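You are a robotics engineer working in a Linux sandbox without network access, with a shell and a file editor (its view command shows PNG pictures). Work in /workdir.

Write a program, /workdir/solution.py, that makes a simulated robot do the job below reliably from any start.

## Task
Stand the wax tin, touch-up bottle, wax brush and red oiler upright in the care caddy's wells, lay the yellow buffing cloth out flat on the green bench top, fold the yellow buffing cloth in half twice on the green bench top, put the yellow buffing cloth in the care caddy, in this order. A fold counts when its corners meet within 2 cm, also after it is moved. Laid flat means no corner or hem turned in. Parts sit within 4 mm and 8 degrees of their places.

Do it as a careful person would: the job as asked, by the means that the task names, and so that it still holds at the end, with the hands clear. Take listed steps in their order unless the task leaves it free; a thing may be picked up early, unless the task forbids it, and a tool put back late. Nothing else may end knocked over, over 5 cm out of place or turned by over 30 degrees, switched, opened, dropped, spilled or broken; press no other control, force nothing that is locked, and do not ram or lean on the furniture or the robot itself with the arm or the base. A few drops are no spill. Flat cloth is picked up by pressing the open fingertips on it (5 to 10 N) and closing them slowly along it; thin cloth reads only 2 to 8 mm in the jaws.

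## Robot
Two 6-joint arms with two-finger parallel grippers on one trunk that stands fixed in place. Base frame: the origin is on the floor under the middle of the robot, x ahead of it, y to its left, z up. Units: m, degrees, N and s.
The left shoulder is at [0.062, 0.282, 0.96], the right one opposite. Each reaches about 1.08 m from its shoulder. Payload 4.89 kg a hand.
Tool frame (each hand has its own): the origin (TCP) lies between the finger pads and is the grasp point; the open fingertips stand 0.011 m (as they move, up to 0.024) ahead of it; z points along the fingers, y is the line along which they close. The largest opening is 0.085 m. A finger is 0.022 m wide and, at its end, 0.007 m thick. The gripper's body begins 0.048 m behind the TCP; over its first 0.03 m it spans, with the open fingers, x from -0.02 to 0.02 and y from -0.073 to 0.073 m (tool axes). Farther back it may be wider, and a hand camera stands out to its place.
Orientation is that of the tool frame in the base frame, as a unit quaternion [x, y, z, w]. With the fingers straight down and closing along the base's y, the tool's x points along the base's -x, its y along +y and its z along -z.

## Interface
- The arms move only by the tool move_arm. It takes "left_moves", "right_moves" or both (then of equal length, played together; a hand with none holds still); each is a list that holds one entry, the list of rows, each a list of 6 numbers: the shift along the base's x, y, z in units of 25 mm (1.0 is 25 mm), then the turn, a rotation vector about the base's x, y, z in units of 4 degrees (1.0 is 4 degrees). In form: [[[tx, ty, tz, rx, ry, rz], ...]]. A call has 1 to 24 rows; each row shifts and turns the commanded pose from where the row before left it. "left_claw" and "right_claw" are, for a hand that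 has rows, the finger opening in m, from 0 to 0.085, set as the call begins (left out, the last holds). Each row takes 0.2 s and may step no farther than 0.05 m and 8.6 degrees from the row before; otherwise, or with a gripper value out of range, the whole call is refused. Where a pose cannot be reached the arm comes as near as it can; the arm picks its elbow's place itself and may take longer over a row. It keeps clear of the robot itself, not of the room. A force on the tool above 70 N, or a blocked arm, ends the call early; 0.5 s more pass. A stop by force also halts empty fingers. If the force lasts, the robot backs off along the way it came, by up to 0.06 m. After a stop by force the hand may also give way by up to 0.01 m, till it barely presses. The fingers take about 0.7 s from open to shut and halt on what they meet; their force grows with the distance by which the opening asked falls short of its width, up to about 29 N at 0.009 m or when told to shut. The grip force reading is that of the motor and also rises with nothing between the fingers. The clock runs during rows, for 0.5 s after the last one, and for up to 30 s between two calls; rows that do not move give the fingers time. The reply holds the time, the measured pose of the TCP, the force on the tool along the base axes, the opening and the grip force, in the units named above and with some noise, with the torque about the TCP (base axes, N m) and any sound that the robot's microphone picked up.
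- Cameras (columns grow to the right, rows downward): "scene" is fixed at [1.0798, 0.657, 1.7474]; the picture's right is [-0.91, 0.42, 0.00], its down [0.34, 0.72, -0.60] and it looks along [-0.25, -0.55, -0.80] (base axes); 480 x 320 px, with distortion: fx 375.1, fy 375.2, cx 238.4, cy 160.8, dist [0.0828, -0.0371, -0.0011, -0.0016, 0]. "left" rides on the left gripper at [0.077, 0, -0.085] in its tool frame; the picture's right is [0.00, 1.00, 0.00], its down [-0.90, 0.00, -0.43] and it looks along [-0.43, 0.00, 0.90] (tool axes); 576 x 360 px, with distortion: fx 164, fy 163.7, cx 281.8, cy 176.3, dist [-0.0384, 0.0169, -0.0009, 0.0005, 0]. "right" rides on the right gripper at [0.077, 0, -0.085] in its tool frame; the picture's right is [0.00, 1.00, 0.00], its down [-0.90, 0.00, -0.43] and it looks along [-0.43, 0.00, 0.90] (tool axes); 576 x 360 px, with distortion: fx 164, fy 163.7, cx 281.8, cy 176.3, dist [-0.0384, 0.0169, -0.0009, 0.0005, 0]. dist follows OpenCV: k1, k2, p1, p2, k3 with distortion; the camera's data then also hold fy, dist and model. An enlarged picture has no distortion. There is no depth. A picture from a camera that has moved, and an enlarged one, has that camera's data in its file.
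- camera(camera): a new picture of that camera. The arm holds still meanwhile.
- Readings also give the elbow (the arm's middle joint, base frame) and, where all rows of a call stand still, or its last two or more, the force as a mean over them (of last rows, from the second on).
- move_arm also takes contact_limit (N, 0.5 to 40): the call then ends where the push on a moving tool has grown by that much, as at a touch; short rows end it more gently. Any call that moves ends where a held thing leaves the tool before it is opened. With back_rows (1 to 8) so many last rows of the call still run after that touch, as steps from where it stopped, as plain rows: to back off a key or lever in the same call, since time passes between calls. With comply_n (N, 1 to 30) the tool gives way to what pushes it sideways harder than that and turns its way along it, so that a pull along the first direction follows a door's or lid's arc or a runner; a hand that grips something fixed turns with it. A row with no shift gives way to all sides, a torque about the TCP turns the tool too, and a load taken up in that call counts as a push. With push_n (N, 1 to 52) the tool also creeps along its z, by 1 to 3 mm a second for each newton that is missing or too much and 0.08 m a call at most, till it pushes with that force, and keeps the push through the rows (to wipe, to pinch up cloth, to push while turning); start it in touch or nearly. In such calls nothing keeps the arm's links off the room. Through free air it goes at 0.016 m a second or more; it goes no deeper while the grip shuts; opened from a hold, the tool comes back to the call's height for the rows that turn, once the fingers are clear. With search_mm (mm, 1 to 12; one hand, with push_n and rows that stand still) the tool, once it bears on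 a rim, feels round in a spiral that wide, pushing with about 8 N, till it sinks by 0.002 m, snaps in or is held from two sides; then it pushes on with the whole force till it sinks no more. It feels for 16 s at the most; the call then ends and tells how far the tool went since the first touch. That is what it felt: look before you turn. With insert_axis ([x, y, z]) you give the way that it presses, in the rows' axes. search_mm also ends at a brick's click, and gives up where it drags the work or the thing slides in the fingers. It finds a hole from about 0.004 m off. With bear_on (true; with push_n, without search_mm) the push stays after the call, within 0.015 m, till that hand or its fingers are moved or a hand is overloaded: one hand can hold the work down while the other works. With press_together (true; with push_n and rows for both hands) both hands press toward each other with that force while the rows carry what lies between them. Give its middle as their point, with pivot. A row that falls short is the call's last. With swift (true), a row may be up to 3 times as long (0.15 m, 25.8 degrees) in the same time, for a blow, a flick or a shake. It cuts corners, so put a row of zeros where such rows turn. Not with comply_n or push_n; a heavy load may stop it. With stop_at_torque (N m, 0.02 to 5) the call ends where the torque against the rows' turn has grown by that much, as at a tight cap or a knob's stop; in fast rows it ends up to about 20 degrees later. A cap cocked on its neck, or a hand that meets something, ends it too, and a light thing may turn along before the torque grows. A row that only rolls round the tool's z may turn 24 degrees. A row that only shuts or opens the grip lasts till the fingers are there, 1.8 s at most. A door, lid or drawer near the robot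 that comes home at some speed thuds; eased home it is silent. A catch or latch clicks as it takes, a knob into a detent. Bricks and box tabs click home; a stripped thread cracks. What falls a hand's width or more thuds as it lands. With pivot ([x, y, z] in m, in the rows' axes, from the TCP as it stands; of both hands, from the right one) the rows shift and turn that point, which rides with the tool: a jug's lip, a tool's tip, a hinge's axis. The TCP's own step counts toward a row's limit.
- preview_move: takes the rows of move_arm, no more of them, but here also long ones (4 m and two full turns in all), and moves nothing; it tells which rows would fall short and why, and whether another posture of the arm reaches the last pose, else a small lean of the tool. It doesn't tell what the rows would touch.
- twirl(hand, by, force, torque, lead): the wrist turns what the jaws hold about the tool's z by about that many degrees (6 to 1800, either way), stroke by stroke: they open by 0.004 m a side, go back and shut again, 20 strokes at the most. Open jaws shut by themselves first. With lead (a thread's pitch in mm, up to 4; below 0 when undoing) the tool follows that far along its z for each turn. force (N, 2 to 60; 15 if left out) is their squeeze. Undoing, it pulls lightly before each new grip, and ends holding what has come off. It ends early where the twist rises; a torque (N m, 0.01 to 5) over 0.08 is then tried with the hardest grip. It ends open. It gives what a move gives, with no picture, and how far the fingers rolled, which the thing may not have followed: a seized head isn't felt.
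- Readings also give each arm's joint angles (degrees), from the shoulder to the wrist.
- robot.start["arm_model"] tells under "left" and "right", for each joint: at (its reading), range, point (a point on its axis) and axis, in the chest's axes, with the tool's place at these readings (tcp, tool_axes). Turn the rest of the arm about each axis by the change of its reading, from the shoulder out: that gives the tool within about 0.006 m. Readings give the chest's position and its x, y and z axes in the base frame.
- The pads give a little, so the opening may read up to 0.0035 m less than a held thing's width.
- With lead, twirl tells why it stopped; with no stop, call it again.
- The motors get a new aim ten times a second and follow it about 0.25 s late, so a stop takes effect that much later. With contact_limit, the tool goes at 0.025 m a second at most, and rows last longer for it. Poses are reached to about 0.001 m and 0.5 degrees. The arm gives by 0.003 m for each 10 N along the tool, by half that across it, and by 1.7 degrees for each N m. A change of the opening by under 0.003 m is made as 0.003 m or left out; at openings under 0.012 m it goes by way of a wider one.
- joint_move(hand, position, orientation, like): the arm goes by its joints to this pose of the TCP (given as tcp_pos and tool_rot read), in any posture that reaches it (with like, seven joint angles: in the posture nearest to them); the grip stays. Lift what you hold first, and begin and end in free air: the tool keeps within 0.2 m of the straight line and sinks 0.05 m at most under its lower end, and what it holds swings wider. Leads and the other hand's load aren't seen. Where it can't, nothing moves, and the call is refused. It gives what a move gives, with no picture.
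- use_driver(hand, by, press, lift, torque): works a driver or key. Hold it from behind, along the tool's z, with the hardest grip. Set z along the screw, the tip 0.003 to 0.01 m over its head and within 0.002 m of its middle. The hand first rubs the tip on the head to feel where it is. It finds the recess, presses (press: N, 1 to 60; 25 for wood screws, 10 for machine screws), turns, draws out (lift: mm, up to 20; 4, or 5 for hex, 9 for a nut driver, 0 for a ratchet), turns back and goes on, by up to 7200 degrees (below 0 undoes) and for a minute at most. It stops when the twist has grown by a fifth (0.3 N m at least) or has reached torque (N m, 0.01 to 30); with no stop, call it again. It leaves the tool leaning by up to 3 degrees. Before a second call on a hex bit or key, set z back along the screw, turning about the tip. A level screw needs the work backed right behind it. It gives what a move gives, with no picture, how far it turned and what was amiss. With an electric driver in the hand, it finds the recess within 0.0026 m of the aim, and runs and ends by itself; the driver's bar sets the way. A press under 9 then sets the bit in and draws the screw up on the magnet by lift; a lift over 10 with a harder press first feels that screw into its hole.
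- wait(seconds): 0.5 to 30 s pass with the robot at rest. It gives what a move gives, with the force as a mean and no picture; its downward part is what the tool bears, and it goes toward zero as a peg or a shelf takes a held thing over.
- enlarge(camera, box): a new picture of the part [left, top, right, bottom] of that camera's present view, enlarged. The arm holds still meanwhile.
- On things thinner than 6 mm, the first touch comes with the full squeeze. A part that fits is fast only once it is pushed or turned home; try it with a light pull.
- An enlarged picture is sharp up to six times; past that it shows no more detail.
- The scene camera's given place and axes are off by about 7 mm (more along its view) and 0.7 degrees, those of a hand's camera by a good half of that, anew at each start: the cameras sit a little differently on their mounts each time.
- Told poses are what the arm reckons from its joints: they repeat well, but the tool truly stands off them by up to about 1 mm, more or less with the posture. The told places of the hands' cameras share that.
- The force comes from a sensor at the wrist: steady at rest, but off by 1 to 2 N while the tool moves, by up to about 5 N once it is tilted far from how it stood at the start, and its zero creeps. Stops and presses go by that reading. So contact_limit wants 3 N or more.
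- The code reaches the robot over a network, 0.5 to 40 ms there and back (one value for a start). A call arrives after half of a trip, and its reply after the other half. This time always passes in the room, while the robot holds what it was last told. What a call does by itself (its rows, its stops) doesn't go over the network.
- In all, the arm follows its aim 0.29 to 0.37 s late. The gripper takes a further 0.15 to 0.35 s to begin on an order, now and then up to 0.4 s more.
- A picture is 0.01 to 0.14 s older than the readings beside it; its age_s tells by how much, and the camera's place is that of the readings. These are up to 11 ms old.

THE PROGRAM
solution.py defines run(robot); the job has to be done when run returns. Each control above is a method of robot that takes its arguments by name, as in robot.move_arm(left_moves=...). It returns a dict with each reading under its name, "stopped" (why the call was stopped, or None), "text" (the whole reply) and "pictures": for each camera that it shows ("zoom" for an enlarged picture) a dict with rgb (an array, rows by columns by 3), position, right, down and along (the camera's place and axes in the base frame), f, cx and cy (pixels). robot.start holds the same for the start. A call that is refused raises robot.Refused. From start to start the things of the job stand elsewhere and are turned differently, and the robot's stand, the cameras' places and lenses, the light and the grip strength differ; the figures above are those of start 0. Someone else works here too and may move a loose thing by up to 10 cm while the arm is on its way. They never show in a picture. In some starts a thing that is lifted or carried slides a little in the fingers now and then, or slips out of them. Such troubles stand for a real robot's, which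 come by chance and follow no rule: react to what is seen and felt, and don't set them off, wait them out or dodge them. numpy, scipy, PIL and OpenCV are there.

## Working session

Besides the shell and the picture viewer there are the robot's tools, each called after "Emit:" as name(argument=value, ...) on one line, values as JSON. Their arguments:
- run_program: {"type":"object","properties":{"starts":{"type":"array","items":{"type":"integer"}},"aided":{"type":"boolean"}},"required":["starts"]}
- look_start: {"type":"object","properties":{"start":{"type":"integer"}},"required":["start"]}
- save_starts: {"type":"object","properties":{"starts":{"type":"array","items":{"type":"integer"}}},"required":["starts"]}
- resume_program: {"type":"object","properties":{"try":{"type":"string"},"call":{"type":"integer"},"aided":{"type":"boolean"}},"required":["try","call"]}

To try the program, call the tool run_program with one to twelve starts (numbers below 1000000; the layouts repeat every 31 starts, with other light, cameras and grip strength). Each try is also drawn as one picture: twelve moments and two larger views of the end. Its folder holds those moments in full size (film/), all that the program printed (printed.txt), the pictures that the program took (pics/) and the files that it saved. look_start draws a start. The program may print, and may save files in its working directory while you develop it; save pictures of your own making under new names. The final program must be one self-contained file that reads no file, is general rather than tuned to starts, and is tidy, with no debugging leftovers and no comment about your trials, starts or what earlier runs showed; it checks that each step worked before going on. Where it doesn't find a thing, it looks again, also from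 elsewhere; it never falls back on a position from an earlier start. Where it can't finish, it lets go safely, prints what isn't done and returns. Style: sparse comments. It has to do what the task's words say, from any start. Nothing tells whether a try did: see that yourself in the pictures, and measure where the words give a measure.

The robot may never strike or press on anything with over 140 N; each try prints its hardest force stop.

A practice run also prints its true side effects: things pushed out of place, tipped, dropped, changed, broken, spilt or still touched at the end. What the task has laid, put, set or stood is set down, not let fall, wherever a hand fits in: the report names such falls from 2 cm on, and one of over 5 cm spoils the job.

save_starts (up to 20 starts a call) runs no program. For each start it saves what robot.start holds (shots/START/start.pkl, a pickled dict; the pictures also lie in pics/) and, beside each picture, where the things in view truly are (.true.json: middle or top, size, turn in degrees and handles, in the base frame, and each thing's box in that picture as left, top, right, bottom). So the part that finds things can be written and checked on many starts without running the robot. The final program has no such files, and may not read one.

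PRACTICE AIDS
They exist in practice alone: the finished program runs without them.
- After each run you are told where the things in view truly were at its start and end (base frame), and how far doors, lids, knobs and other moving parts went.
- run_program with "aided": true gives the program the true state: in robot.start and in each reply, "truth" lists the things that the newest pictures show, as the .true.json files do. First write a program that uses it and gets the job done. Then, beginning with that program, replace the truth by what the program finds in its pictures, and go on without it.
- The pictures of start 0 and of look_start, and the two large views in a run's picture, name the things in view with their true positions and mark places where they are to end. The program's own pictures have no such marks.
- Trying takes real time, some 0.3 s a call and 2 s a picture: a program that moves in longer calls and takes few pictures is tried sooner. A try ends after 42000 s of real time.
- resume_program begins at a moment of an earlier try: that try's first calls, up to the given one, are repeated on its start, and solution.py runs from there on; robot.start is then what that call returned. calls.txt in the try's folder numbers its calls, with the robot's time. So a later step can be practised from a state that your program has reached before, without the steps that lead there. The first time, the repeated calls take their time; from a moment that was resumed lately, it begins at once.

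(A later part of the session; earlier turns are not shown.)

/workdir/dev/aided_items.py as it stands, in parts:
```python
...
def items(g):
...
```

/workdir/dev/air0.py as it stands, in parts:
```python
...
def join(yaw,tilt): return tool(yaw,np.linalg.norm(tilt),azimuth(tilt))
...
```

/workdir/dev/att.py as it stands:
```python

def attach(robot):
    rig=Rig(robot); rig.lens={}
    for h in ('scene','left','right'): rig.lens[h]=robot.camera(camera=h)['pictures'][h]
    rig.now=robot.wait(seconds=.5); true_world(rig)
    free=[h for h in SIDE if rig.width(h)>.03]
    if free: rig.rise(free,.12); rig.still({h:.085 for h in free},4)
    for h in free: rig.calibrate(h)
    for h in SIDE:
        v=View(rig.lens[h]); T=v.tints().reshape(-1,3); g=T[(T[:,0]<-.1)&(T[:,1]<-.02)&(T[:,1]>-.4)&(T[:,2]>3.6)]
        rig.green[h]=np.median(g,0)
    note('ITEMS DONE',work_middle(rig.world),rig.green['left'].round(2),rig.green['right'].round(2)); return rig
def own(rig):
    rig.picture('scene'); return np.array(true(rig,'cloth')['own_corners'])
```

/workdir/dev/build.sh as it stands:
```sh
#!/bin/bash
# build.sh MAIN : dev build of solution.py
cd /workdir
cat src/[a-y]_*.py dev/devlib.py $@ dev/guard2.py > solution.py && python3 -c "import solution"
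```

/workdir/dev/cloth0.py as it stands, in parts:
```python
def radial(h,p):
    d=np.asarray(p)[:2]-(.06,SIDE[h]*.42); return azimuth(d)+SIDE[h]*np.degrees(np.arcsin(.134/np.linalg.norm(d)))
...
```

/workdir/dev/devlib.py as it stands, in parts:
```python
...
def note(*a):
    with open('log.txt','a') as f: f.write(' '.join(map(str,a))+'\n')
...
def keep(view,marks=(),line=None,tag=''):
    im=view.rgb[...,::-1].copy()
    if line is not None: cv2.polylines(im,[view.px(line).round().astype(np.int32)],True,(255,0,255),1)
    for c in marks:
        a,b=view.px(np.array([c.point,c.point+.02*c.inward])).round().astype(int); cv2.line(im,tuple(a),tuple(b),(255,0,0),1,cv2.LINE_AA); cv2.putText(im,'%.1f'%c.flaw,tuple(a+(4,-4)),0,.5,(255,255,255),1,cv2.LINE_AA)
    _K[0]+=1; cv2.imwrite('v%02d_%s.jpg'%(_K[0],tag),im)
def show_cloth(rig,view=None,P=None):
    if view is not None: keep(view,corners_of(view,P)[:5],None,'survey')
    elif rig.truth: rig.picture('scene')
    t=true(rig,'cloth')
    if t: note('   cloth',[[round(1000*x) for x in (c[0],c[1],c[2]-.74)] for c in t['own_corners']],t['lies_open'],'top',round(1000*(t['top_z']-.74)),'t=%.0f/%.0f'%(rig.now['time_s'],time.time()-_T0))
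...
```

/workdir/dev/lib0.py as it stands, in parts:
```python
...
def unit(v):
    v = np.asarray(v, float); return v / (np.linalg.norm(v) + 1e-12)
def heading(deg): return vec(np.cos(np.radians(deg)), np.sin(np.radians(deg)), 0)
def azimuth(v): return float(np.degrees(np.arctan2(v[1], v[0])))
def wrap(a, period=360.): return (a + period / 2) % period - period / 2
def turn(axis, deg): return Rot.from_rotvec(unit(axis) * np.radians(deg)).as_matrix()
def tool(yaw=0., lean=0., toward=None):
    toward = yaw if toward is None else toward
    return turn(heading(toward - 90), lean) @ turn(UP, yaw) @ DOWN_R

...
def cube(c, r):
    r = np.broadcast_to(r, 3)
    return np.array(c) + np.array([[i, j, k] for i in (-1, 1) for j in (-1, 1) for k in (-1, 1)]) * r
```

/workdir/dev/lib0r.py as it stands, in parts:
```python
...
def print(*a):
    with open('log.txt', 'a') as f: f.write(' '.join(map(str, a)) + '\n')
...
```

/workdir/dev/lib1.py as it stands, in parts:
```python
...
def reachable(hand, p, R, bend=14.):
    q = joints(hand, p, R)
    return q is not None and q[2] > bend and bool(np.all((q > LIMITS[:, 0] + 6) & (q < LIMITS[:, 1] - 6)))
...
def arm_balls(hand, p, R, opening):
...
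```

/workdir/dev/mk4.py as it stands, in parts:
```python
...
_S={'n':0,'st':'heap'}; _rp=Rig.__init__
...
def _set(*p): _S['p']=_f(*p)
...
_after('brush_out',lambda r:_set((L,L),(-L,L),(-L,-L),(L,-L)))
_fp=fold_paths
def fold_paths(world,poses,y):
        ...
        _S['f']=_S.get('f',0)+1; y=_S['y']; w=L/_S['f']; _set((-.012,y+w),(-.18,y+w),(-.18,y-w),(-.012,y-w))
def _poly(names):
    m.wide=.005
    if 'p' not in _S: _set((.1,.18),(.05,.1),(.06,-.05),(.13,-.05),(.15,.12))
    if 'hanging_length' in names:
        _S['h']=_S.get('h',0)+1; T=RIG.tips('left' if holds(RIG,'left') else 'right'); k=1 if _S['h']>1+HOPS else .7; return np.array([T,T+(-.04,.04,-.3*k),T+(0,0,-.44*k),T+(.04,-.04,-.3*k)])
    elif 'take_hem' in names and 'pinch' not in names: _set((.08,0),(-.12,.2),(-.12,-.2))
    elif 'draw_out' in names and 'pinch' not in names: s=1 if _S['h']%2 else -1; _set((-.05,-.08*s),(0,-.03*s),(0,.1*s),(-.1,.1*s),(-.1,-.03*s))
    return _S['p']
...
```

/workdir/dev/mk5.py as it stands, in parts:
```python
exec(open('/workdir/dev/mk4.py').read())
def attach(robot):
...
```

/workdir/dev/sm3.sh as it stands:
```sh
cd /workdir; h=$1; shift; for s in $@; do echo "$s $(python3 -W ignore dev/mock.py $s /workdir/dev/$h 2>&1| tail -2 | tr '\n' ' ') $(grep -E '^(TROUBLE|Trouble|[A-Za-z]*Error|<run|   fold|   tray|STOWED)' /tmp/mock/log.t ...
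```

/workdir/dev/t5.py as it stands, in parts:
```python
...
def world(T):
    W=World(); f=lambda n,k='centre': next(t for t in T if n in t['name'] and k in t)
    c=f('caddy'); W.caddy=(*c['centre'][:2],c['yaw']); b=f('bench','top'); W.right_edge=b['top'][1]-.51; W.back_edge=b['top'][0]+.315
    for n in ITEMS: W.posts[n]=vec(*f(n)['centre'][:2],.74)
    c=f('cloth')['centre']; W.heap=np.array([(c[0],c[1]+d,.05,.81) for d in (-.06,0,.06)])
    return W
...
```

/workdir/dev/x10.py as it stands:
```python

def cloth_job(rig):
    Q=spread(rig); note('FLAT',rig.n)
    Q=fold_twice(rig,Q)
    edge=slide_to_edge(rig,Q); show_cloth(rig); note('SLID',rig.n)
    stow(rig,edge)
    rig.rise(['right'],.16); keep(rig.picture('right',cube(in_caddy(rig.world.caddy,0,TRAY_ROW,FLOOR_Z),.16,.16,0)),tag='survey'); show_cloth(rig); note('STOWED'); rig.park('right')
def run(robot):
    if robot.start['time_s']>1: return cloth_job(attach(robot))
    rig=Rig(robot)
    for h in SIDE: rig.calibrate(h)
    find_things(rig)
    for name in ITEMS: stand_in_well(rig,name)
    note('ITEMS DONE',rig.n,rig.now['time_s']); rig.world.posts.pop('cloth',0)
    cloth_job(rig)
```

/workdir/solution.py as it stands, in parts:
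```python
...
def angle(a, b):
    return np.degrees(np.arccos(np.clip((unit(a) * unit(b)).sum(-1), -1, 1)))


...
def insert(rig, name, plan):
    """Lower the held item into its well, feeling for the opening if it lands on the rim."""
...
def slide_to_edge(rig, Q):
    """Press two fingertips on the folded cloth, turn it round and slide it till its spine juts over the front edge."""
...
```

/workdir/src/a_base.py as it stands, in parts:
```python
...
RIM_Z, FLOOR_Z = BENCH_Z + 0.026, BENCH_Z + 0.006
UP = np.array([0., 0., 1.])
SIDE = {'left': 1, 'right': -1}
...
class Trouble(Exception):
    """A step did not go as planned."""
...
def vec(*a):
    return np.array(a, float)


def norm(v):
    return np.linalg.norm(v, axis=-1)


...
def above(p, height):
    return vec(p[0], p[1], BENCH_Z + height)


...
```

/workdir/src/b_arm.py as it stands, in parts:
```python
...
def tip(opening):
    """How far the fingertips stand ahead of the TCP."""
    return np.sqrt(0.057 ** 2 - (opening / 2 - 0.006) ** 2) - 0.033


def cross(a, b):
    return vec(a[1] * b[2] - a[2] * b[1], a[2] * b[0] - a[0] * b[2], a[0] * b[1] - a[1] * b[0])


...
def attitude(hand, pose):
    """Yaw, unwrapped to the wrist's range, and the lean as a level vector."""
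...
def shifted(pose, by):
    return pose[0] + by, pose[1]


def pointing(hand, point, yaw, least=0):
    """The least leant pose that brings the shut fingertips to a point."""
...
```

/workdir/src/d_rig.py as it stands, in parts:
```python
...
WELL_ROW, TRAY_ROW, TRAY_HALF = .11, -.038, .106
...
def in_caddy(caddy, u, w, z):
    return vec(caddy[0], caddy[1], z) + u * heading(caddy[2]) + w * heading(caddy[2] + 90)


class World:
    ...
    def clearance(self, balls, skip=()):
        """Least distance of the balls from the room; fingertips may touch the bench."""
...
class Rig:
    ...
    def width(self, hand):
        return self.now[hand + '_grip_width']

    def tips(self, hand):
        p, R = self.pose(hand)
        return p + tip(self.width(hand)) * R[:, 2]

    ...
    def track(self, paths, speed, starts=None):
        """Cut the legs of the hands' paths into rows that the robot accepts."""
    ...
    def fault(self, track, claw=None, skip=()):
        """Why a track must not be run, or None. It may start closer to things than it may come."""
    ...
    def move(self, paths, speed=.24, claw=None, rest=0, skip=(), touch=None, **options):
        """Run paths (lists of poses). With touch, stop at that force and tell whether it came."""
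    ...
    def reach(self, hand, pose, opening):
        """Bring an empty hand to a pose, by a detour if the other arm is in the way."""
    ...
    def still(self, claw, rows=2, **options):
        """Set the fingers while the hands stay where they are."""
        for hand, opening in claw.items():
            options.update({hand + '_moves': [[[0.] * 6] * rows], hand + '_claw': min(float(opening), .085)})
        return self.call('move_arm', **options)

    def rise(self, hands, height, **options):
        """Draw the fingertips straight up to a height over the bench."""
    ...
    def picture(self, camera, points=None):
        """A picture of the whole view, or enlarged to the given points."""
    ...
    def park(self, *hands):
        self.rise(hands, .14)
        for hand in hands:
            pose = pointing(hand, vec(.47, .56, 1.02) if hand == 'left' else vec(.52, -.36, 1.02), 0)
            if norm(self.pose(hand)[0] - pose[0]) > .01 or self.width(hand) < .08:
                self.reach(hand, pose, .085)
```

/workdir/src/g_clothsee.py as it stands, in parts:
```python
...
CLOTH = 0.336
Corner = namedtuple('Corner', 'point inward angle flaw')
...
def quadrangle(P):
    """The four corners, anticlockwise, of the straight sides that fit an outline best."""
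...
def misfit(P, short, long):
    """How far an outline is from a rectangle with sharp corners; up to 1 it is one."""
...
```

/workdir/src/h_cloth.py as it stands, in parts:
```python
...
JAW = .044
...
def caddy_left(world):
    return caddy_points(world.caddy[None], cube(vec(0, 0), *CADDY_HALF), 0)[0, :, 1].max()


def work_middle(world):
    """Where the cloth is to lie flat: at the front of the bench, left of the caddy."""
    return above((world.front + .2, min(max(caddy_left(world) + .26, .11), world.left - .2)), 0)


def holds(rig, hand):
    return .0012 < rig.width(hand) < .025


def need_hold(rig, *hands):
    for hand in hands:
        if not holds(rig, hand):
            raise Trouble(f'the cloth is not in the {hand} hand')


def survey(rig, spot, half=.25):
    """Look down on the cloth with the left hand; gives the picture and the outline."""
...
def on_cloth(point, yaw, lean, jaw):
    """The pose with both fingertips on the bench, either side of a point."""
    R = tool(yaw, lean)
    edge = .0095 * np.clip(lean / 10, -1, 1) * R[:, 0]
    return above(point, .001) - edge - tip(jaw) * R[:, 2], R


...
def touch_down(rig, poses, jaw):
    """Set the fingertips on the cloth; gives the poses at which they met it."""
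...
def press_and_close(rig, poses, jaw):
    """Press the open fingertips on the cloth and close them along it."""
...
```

```bash
cd /workdir && cp src/i_fold.py dev/i_fold_v4.py && cat > src/i_fold.py <<'EOF'


# ---------------------------------------------------------------- folding and stowing

HALF = CLOTH / 2
SPLAY = 8
SHELF_JAW, BITE, SIDE_INSET = .036, .026, .02


def in_order(Q):
    """Corners from the near right one on, anticlockwise."""
    return np.roll(Q, -np.argmin(Q[:, 0] + Q[:, 1]), 0)


def line_pose(rig, hand, point, along, jaw):
    """Astride a line, as upright as the arm allows."""
    for lean in range(0, 40, 2):
        for yaw in sorted(azimuth(along) + vec(0, 180), key=lambda yaw: abs(wrap(yaw - radial(hand, point)))):
            pose = on_cloth(point, yaw, lean, jaw)
            if (reachable(hand, pose) and reachable(hand, shifted(pose, .2 * UP), 10)
                    and rig.world.clearance(arm_balls(hand, pose, jaw)) > .003):
                return pose
    raise Trouble(f'the {hand} hand cannot get at the fold line')


def first_fold(rig, Q, jaw=.05):
    """Pinch both ends of the line that halves the cloth, lift it and lay it down with the halves trailing."""
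    a, b, c, d = in_order(Q)
    middle, line = above(Q.mean(0), 0), (c + d - a - b) / 2
    poses = {hand: line_pose(rig, hand, middle + s * (line / 2 - .016 * unit(line)), line, jaw) for hand, s in SIDE.items()}
    note('   fold', {h: (p[0][:2].round(2).tolist(), round(attitude(h, p)[0]), round(norm(attitude(h, p)[1]))) for h, p in poses.items()})  #DEV
    rig.rise(SIDE, .12)
    for hand, pose in poses.items():
        rig.reach(hand, shifted(pose, .09 * UP), jaw)
    if not press_and_close(rig, poses, jaw):
        raise Trouble('the fold line will not be pinched')
    edge, T = above((rig.world.front, max(caddy_left(rig.world) + .22, .08)), 0), turn(UP, 90 - azimuth(line))
    stops = [edge + (x, 0, z) for x, z in ((-.06, HALF + .025), (.02, HALF - .04), (HALF + .03, .006))]
    paths = {hand: [(stop + T @ (p - middle), T @ R) for stop in stops] for hand, (p, R) in poses.items()}
    rig.move({hand: [shifted(poses[hand], (HALF + .025) * UP), path[0]] for hand, path in paths.items()}, .12, rest=3)
    show_cloth(rig)  #DEV
    need_hold(rig, *SIDE)
    rig.move({hand: path[1:] for hand, path in paths.items()}, .1)
    let_go(rig, *SIDE, jaw=.03)
    return survey(rig, edge + (.11, 0, 0), .22)[1]


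def slide(rig, stops, jaw=.06):
    """Press open fingertips on the cloth and lead them through stops: for each hand a list of (point, yaw)."""
    paths = {}
    rig.rise(SIDE, .1)
    for hand, path in stops.items():
        options = [[on_cloth(point, yaw, lean, jaw) for point, yaw in path] for lean in range(0, 50, 3)]
        paths[hand] = next((poses for poses in options if all(reachable(hand, shifted(pose, .07 * UP)) for pose in poses)), options[-1])
        rig.reach(hand, shifted(paths[hand][0], .07 * UP), jaw)
    depth = touch_down(rig, {hand: path[0] for hand, path in paths.items()}, jaw)
    rig.move({hand: [shifted(pose, depth[hand]) for pose in path[1:]] for hand, path in paths.items()}, .06, rest=1, push_n=4)


def level(hand, point, lean, jaw=0.):
    """Fingers closing up and down, pitched to point away from the robot, with the lower one's tip at a point."""
    R = turn(heading(-90), lean) @ tool(-90 * SIDE[hand], SPLAY)
    return point + jaw / 2 * SIDE[hand] * R[:, 1] - tip(jaw) * R[:, 2], R


def feed(rig, corner, aside, overhang):
    """The left hand, pressing on the cloth, slides a corner onto the right hand's lower finger, held flush with the bench."""
    rig.rise(['right'], .1)
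    corner = closer_look(rig, 'left', corner)
    shelf = above((rig.world.front - .004, corner.point[1] + aside), -.003)
    rig.reach('right', level('right', shelf + (-.06, -.08, .15), 30, SHELF_JAW), SHELF_JAW)
    rig.move({'right': [level('right', shelf + by, 84, SHELF_JAW) for by in (vec(-.05, -.03, .03), vec(-.012, 0, 0))]})
    rig.move({'right': [level('right', shelf, 84, SHELF_JAW)]}, touch=4)
    shift = vec(rig.world.front - overhang - corner.point[0], 0, 0)
    rig.move({'left': [shifted(rig.pose('left'), shift)]}, .04, rest=1, push_n=4)
    rig.rise(['left'], .1, speed=.15)
    show_cloth(rig)  #DEV
    keep(rig.picture('right', cube(shelf + (0, .04, 0), .06, .1, .04)), tag='level')  #DEV
    keep(rig.picture('left', cube(shelf + (0, .04, 0), .08, .12, .0)), tag='level')  #DEV
    rig.still({'right': 0}, 3)
    note('   level grip', rig.width('right'))  #DEV
    need_hold(rig, 'right')
    return shelf[1]


def second_fold(rig, Q):
    """Turn the folded strip end-on, take that end by its faces, lay the strip out and bring the end back over it."""
    a, b, c, d = in_order(Q)
    start, slant = Q.mean(0), azimuth(c + d - a - b)
    edge = above((rig.world.front, max(caddy_left(rig.world) + .14, .06)), 0)
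    stops = [(start + (edge + (HALF + .01, 0, 0) - start) * (min(2 * t, 1), t ** 3, 0), slant + t * (180 - slant))
             for t in np.linspace(0, 1, 7)]
    slide(rig, {hand: [(middle + arm * heading(course), course - 180) for middle, course in stops]
                for hand, arm in (('left', .09), ('right', -.13))})
    y = feed(rig, Corner(edge + (.01, -HALF / 2, 0), heading(45), 90, 0), SIDE_INSET, BITE + .005)
    apart = HALF - 2 * SIDE_INSET
    grip = above((rig.world.front - .004, y + apart), 0)
    rig.move({'left': [level('left', grip + by, lean, .05) for by, lean in
                       ((vec(-.04, .04, .12), 20), (vec(-.05, 0, -.005), 60), (vec(-.03, 0, -.022), 60))]}, claw={'left': .05})
    rig.move({'left': [level('left', grip + (-.003, 0, z), 60, .05) for z in (-.022, 0)]}, .06)
    keep(rig.picture('left', cube(grip - (0, .04, 0), .06, .1, .04)), tag='level')  #DEV
    rig.still({'left': 0}, 3)
    note('   level grip', rig.width('left'))  #DEV
    show_cloth(rig)  #DEV

    def lead(right, along, stops, speed):
        need_hold(rig, *SIDE)
        rig.move({hand: [level(hand, right + (hand == 'left') * apart * along + (x, 0, z), lean) for x, z, lean in stops]
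                  for hand in SIDE}, speed, rest=1)
        show_cloth(rig)  #DEV

    right = above((rig.world.front, y), 0)
    lead(right, heading(90), ((0, .05, 58), (.05, .22, 30), (.05, .34, 25), (-.04, .34, 25)), .15)
    lead(right, heading(90), ((-.04, .26, 25), (.28, .1, 30), (.19, .125, 30)), .13)
    near = {hand: closer_look(rig, hand, Corner(right + (.02, apart / 2 + s * HALF / 2, 0), heading(-45 * s), 90, 0)).point
            for hand, s in SIDE.items()}
    along = unit(near['left'] - near['right'])
    goal = above(near['right'] + SIDE_INSET * along + BITE * cross(along, UP), 0)
    lead(goal, along, ((.07, .075, 45), (0, .018, 58)), .08)
    rig.still(dict.fromkeys(SIDE, .02), 3)
    rig.move({hand: [shifted(rig.pose(hand), vec(*by)) for by in ((-.04, 0, .01), (-.04, 0, .08))] for hand in SIDE}, .1)
    return survey(rig, goal + (.06, apart / 2, 0), .16)[1]


def fold_twice(rig, Q):
    """Gives the corners of the folded cloth; the near right one holds the cloth's own four."""
    P = first_fold(rig, Q)
    note('FOLD1', rig.n, round(misfit(P, HALF, CLOTH), 1))  #DEV
    P = second_fold(rig, quadrangle(P))
    note('FOLD2', rig.n, round(misfit(P, HALF, HALF), 1))  #DEV
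    return quadrangle(P)


def tray_path(rig, start):
    """The best way from a pose to trail the hanging cloth along a diagonal of the tray and draw back."""
    middle = in_caddy(rig.world.caddy, 0, TRAY_ROW, FLOOR_Z)
    half, outward = HALF / np.sqrt(2), radial('right', middle)
    hang = 2 * half - .035
    options = [((diagonal < 0) - lean / 25 + tilt / 12 + abs(wrap(yaw + facing - outward)) / 200, yaw, facing, lean, tilt)
               for diagonal in (-45, -135, 45, 135) for yaw in [rig.world.caddy[2] + diagonal]
               for facing in (90, -90) for lean in range(-20, 41, 10) for tilt in (0, 8, 16, 24)]
    for _, yaw, facing, lean, tilt in sorted(options):
        way, R = heading(yaw), turn(heading(outward - 90), tilt) @ tool(yaw + facing, lean, yaw + 180)
        end = middle + (hang - half - .005) * way + .014 * UP
        last = end - tip(0) * R[:, 2], R
        if not reachable('right', last, 20) or rig.world.clearance(arm_balls('right', last, .03)) < .002:
            continue
        try:
            path = [pointing('right', end - back * way + height * UP, yaw + facing)
                    for back, height in ((hang + .03, hang + .09), (hang + .03, hang + .01), (hang - .04, hang - .05))]
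        except Trouble:
            continue
        back = .02 * way + .035 * UP
        path += [last, shifted(last, back), shifted(last, back + .07 * UP)]
        if not rig.fault(rig.track({'right': path}, .24, {'right': start}), {'right': .03}, ['caddy']):
            note('   tray way %.0f facing %d lean %d tilt %d' % (wrap(yaw - rig.world.caddy[2]), facing, lean, tilt))  #DEV
            return path
    raise Trouble('the right hand cannot bring the cloth into the caddy')


def stow(rig, Q):
    """Turn the cloth's four corners to the front edge, take them by their faces and trail the cloth into the tray."""
    stack, middle = in_order(Q)[0], Q.mean(0)
    twist = wrap(180 + SPLAY - azimuth(stack - middle))
    goal = above((rig.world.front + norm(stack - middle) + .005, middle[1]), 0)
    slide(rig, {'left': [(middle, -twist), (goal, 0)]}, .07)
    y = feed(rig, Corner(goal + turn(UP, twist) @ (stack - middle), heading(SPLAY), 90, 0), .004, .04)
    rig.park('left')
    rig.move({'right': [level('right', above((rig.world.front + x, y), z), lean) for x, z, lean in
                        ((0, .04, 80), (.03, .14, 45), (.06, .28, 10))]}, .12)
    show_cloth(rig)  #DEV
    path = tray_path(rig, rig.pose('right'))
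    rig.move({'right': path[:2]}, .15, rest=3)
    show_cloth(rig)  #DEV
    need_hold(rig, 'right')
    rig.move({'right': path[2:4]}, .1)
    show_cloth(rig)  #DEV
    rig.still({'right': .03}, 4)
    rig.move({'right': path[4:]}, .1, skip=['caddy'])
EOF
python3 - <<'EOF'
p='/workdir/dev/x10.py'; s=open(p).read()
s=s.replace("    edge=slide_to_edge(rig,Q); show_cloth(rig); note('SLID',rig.n)\n    stow(rig,edge)\n","    stow(rig,Q)\n")
open(p,'w').write(s)
p='/workdir/dev/mk4.py'; s=open(p).read()
a=s.index('_fp=fold_paths'); b=s.index('def _poly')
s=s[:a]+'''def _rel(y): return y-work_middle(RIG.world)[1]
def _rect(x0,x1,y,w): _set((x1,y+w),(x0,y+w),(x0,y-w),(x1,y-w))
_lg=let_go
def let_go(rig,*h,jaw=JAW):
    _lg(rig,*h,jaw=jaw)
    if jaw==.03: _rect(-.17,-.002,_rel((rig.tips('left')+rig.tips('right'))[1]/2),L)
_sl=slide
def slide(rig,stops,*a):
    _sl(rig,stops,*a); y=_rel(rig.tips('left')[1])
    if len(stops)==2: _rect(-.19,.146,y,L/2); _S['y']=y
    else: _set(*[vec(-.076,y)+.119*heading(a)[:2] for a in (8,98,188,278)])
_cl=closer_look
def closer_look(rig,hand,c):
    r=_cl(rig,hand,c)
    if holds(rig,'left') and hand=='right' and 'y' in _S: _rect(-.18,-.012,_S['y'],L/2)
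    return r
'''+s[b:]
open(p,'w').write(s)
EOF
bash dev/build.sh dev/att.py dev/x10.py && bash dev/sm3.sh mk4.py 21 20 2 29 13 16 9 19 22 | cut -c1-400
```

```text
21 sim 259.6999999999955     fold {'left': ([0.8, 0.26], -90, 0), 'right': ([0.79, -0.04], 90, 0)} <run_path>.Trouble: the arms would meet at [0.69 0.1  0.77] 
20 sim 520.1999999999865     fold {'left': ([0.8, 0.39], 90, 0), 'right': ([0.8, 0.08], 90, 2)} <run_path>.Trouble: the arms would meet at [0.7  0.04 0.85] 
2 sim 230.49999999999648     fold {'left': ([0.85, 0.28], 90, 0), 'right': ([0.85, -0.02], 90, 0)} <run_path>.Trouble: the arms would meet at [ 0.76 -0.04  0.83] 
29 sim 263.39999999999526     fold {'left': ([0.84, 0.3], 90, 0), 'right': ([0.84, -0.0], 90, 2)} <run_path>.Trouble: the arms would meet at [ 0.74 -0.04  0.85] 
13 sim 256.69999999999555     fold {'left': ([0.8, 0.35], 90, 0), 'right': ([0.8, 0.05], 90, 0)} <run_path>.Trouble: the right hand would leave its reach at [0.7  0.05 0.85] 
16 sim 235.9999999999963     fold {'left': ([0.79, 0.26], -90, 0), 'right': ([0.79, -0.04], 90, 0)} <run_path>.Trouble: the arms would meet at [0.69 0.11 0.77] 
9 sim 256.0999999999956     fold {'left': ([0.79, 0.34], 90, 0), 'right': ([0.79, 0.04], 90, 0)} <run_path>.Trouble: the arms would meet at [0.69 0.04 0.85] 
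19 sim 261.0999999999954     fold {'left': ([0.8, 0.26], -90, 0), 'right': ([0.8, -0.05], 90, 0)} <run_path>.Trouble: the arms would meet at [0.69 0.11 0.77] 
22 sim 238.19999999999618     fold {'left': ([0.8, 0.26], -90, 0), 'right': ([0.8, -0.04], 90, 0)} <run_path>.Trouble: the arms would meet at [0.69 0.11 0.77] 
```

```bash
cd /workdir && cat > dev/t20.py <<'EOF'
import sys; sys.path.insert(0,'/workdir')
from solution import *
def least(hand,p,yaw,jaw):
    for lean in sorted(range(-45,46,3),key=abs):
        pose=on_cloth(p,yaw,lean,jaw)
        if reachable(hand,pose,20) and reachable(hand,shifted(pose,.07*UP),14): return lean,pose
    return None,None
for f,y0,y1 in ((.595,.08,.06),(.595,.21,.13),(.645,.11,.06)):
  for la,ra in ((.09,.13),(.11,.13),(.12,.14)):
    for yl in (-180,0):
      for yr in (-180,0):
        out=[]
        for t in np.linspace(0,1,7):
            s=vec(f+.115,y0,.74); m=s+(vec(f+.178,y1,.74)-s)*(min(2*t,1),t**3,0); c=90+90*t
            a,A=least('left',m+la*heading(c),c+yl,.06); b,B=least('right',m-ra*heading(c),c+yr,.06)
            if A is None or B is None: out.append('--'); continue
            GA,GB=arm_balls('left',A,.06),arm_balls('right',B,.06); D=norm(GA[:,None,:3]-GB[:,:3])-GA[:,3:]-GB[:,3]; i,j=np.unravel_index(D.argmin(),D.shape)
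            out.append('%d/%d:%d(%d,%d)'%(a,b,D.min()*1000,i,j))
        if yl==-180: print(f,y0,la,ra,yl,yr,' '.join(out))
EOF
python3 dev/t20.py
```

```text
0.595 0.08 0.09 0.13 -180 -180 0/0:49(5,4) 0/0:49(5,4) 0/0:49(5,4) 0/0:49(5,4) 0/9:41(5,4) 0/18:0(3,36) 0/18:-17(2,36)
0.595 0.08 0.09 0.13 -180 0 0/0:83(5,5) 0/0:83(5,5) 0/0:83(5,5) 0/0:83(5,5) 0/-9:43(3,36) 0/-18:0(3,36) 0/-18:-17(2,36)
0.595 0.08 0.11 0.13 -180 -180 0/0:69(5,4) 0/0:69(5,4) 0/0:69(5,4) 0/0:69(5,4) 0/9:61(3,36) 0/18:14(3,36) 0/18:-1(3,36)
0.595 0.08 0.11 0.13 -180 0 0/0:103(5,5) 0/0:104(5,5) 0/0:103(5,5) 0/0:103(5,5) 0/-9:61(3,36) 0/-18:14(3,36) 0/-18:-1(3,36)
0.595 0.08 0.12 0.14 -180 -180 0/0:89(5,4) 0/0:89(5,4) 0/0:89(5,4) 0/0:89(5,4) 0/12:68(3,36) 0/18:30(3,36) 0/21:5(2,36)
0.595 0.08 0.12 0.14 -180 0 0/0:124(5,5) 0/0:123(5,5) 0/0:123(5,5) 0/0:124(5,5) 0/-12:68(3,36) 0/-18:30(3,36) 0/-21:5(2,36)
0.595 0.21 0.09 0.13 -180 -180 0/0:49(5,4) 0/0:49(5,4) 0/-12:66(5,4) -- -- -- 0/33:-43(2,36)
0.595 0.21 0.09 0.13 -180 0 0/0:84(5,5) 0/0:84(5,5) 0/12:99(5,5) -- -- -- 0/-33:-43(2,36)
0.595 0.21 0.11 0.13 -180 -180 0/0:69(5,4) 0/0:69(5,4) 0/-12:86(5,4) -- -- -- 0/33:-36(2,36)
0.595 0.21 0.11 0.13 -180 0 0/0:104(5,5) 0/0:104(5,5) 0/12:119(5,5) -- -- -- 0/-33:-36(2,36)
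0.595 0.21 0.12 0.14 -180 -180 0/0:89(5,4) 0/0:89(5,4) 0/-12:106(5,4) -- -- -- 0/36:-30(1,36)
0.595 0.21 0.12 0.14 -180 0 0/0:123(5,5) 0/0:124(5,5) 0/12:139(5,5) -- -- -- 0/-36:-30(1,36)
0.645 0.11 0.09 0.13 -180 -180 0/0:49(5,4) 0/0:49(5,4) 0/0:49(5,4) -- -- 0/39:-33(1,36) 0/33:-48(2,36)
0.645 0.11 0.09 0.13 -180 0 0/0:84(5,5) 0/0:83(5,5) 0/0:83(5,5) -- -- 0/-39:-33(1,36) 0/-33:-48(2,36)
0.645 0.11 0.11 0.13 -180 -180 0/0:69(5,4) 0/0:69(5,4) 0/0:69(5,4) -- -- 0/39:-31(1,36) 0/33:-41(2,36)
0.645 0.11 0.11 0.13 -180 0 0/0:103(5,5) 0/0:104(5,5) 0/0:103(5,5) -- -- 0/-39:-31(1,36) 0/-33:-41(2,36)
0.645 0.11 0.12 0.14 -180 -180 0/0:89(5,4) 0/0:89(5,4) 0/0:89(5,4) -- -- 0/45:-35(1,36) 0/39:-47(1,36)
0.645 0.11 0.12 0.14 -180 0 0/0:124(5,5) 0/0:124(5,5) 0/0:124(5,5) -- -- 0/-45:-35(1,36) 0/-39:-47(1,36)
```

```bash
cd /workdir && cat > dev/t20.py <<'EOF'
import sys; sys.path.insert(0,'/workdir')
from solution import *
for f,y0,y1 in ((.595,.08,.06),(.595,.21,.13),(.645,.11,.06)):
  for la,ra in ((.12,.11),(.12,.12)):
    for ll in (20,28):
      for yr in (-180,0):
        out=[]
        for t in np.linspace(0,1,7):
            s=vec(f+.115,y0,.74); m=s+(vec(f+.178,y1,.74)-s)*(min(2*t,1),t**2,0); c=90+90*t
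            A=on_cloth(m+la*heading(c),c-180,ll,.06); B=pointing('right',m-ra*heading(c),c+yr)
            GA,GB=arm_balls('left',A,.06),arm_balls('right',B,.0); D=norm(GA[:,None,:3]-GB[:,:3])-GA[:,3:]-GB[:,3]; i,j=np.unravel_index(D.argmin(),D.shape)
            out.append('%d/%d:%d(%d,%d)'%(reachable('left',A),angle(B[1][:,2],-UP),D.min()*1000,i,j))
        print(f,y0,la,ra,ll,yr,' '.join(out))
EOF
python3 dev/t20.py
```

```text
0.595 0.08 0.12 0.11 20 -180 1/0:92(5,4) 1/0:92(5,4) 1/0:92(5,4) 1/0:92(5,4) 1/4:87(5,4) 1/8:80(5,4) 1/10:76(5,4)
0.595 0.08 0.12 0.11 20 0 1/0:127(5,5) 1/0:127(5,5) 1/0:127(5,5) 1/0:127(5,5) 1/4:122(5,5) 1/8:105(5,36) 1/10:78(5,36)
0.595 0.08 0.12 0.11 28 -180 1/0:110(5,4) 1/0:110(5,4) 1/0:110(5,4) 1/0:110(5,4) 1/4:105(5,4) 1/8:98(5,4) 1/10:89(5,36)
0.595 0.08 0.12 0.11 28 0 1/0:144(5,5) 1/0:144(5,5) 1/0:144(5,5) 1/0:144(5,5) 1/4:139(5,5) 1/8:116(5,36) 1/10:89(5,36)
0.595 0.08 0.12 0.12 20 -180 1/0:102(5,4) 1/0:102(5,4) 1/0:102(5,4) 1/0:102(5,4) 1/4:97(5,4) 1/10:88(5,4) 1/12:76(5,36)
0.595 0.08 0.12 0.12 20 0 1/0:137(5,5) 1/0:137(5,5) 1/0:137(5,5) 1/0:137(5,5) 1/4:132(5,5) 1/10:105(5,36) 1/12:76(5,36)
0.595 0.08 0.12 0.12 28 -180 1/0:120(5,4) 1/0:120(5,4) 1/0:120(5,4) 1/0:120(5,4) 1/4:115(5,4) 1/10:105(5,4) 1/12:87(5,36)
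0.595 0.08 0.12 0.12 28 0 1/0:154(5,5) 1/0:154(5,5) 1/0:154(5,5) 1/0:154(5,5) 1/4:149(5,5) 1/10:116(5,36) 1/12:87(5,36)
0.595 0.21 0.12 0.11 20 -180 1/0:92(5,4) 1/0:92(5,4) 1/2:92(5,4) 1/12:87(5,4) 1/16:79(5,4) 1/18:73(5,4) 1/20:53(5,36)
0.595 0.21 0.12 0.11 20 0 1/0:127(5,5) 1/0:127(5,5) 1/2:127(5,5) 1/12:121(5,5) 1/16:112(5,5) 1/18:94(5,36) 1/20:53(5,36)
0.595 0.21 0.12 0.11 28 -180 1/0:110(5,4) 1/0:110(5,4) 1/2:109(5,4) 1/12:104(5,4) 1/16:96(5,4) 1/18:89(5,4) 1/20:61(5,36)
0.595 0.21 0.12 0.11 28 0 1/0:144(5,5) 1/0:144(5,5) 1/2:144(5,5) 1/12:138(5,5) 1/16:129(5,5) 1/18:103(5,36) 1/20:61(5,36)
0.595 0.21 0.12 0.12 20 -180 1/0:102(5,4) 1/0:102(5,4) 1/2:102(5,4) 1/12:96(5,4) 1/16:89(5,4) 1/20:81(5,4) 1/22:51(5,36)
0.595 0.21 0.12 0.12 20 0 1/0:137(5,5) 1/0:137(5,5) 1/2:137(5,5) 1/12:130(5,5) 1/16:121(5,5) 1/20:95(5,36) 1/22:51(5,36)
0.595 0.21 0.12 0.12 28 -180 1/0:120(5,4) 1/0:120(5,4) 1/2:119(5,4) 1/12:114(5,4) 1/16:106(5,4) 1/20:98(5,4) 1/22:60(5,36)
0.595 0.21 0.12 0.12 28 0 1/0:154(5,5) 1/0:154(5,5) 1/2:154(5,5) 1/12:148(5,5) 1/16:139(5,5) 1/20:104(5,36) 1/22:60(5,36)
0.645 0.11 0.12 0.11 20 -180 1/0:92(5,4) 1/0:92(5,4) 1/0:92(5,4) 1/10:85(5,4) 1/16:77(5,4) 1/20:70(5,4) 1/22:36(5,36)
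0.645 0.11 0.12 0.11 20 0 1/0:127(5,5) 1/0:127(5,5) 1/0:127(5,5) 1/10:119(5,5) 1/16:109(5,5) 1/20:76(5,36) 1/22:36(5,36)
0.645 0.11 0.12 0.11 28 -180 1/0:110(5,4) 1/0:110(5,4) 1/0:110(5,4) 1/10:103(5,4) 1/16:94(5,4) 1/20:85(5,36) 1/22:44(5,36)
0.645 0.11 0.12 0.11 28 0 1/0:144(5,5) 1/0:144(5,5) 1/0:144(5,5) 1/10:137(5,5) 1/16:126(5,5) 1/20:85(5,36) 1/22:44(5,36)
0.645 0.11 0.12 0.12 20 -180 1/0:102(5,4) 1/0:102(5,4) 1/0:102(5,4) 1/10:95(5,4) 1/16:86(5,4) 1/22:76(5,36) 1/24:34(5,36)
0.645 0.11 0.12 0.12 20 0 1/0:137(5,5) 1/0:137(5,5) 1/0:137(5,5) 1/10:129(5,5) 1/16:119(5,5) 1/22:76(5,36) 1/24:34(5,36)
0.645 0.11 0.12 0.12 28 -180 1/0:120(5,4) 1/0:120(5,4) 1/0:120(5,4) 1/10:112(5,4) 1/16:104(5,4) 1/22:85(5,36) 1/24:42(5,36)
0.645 0.11 0.12 0.12 28 0 1/0:154(5,5) 1/0:154(5,5) 1/0:154(5,5) 1/10:146(5,5) 1/16:134(5,36) 1/22:85(5,36) 1/24:42(5,36)
```

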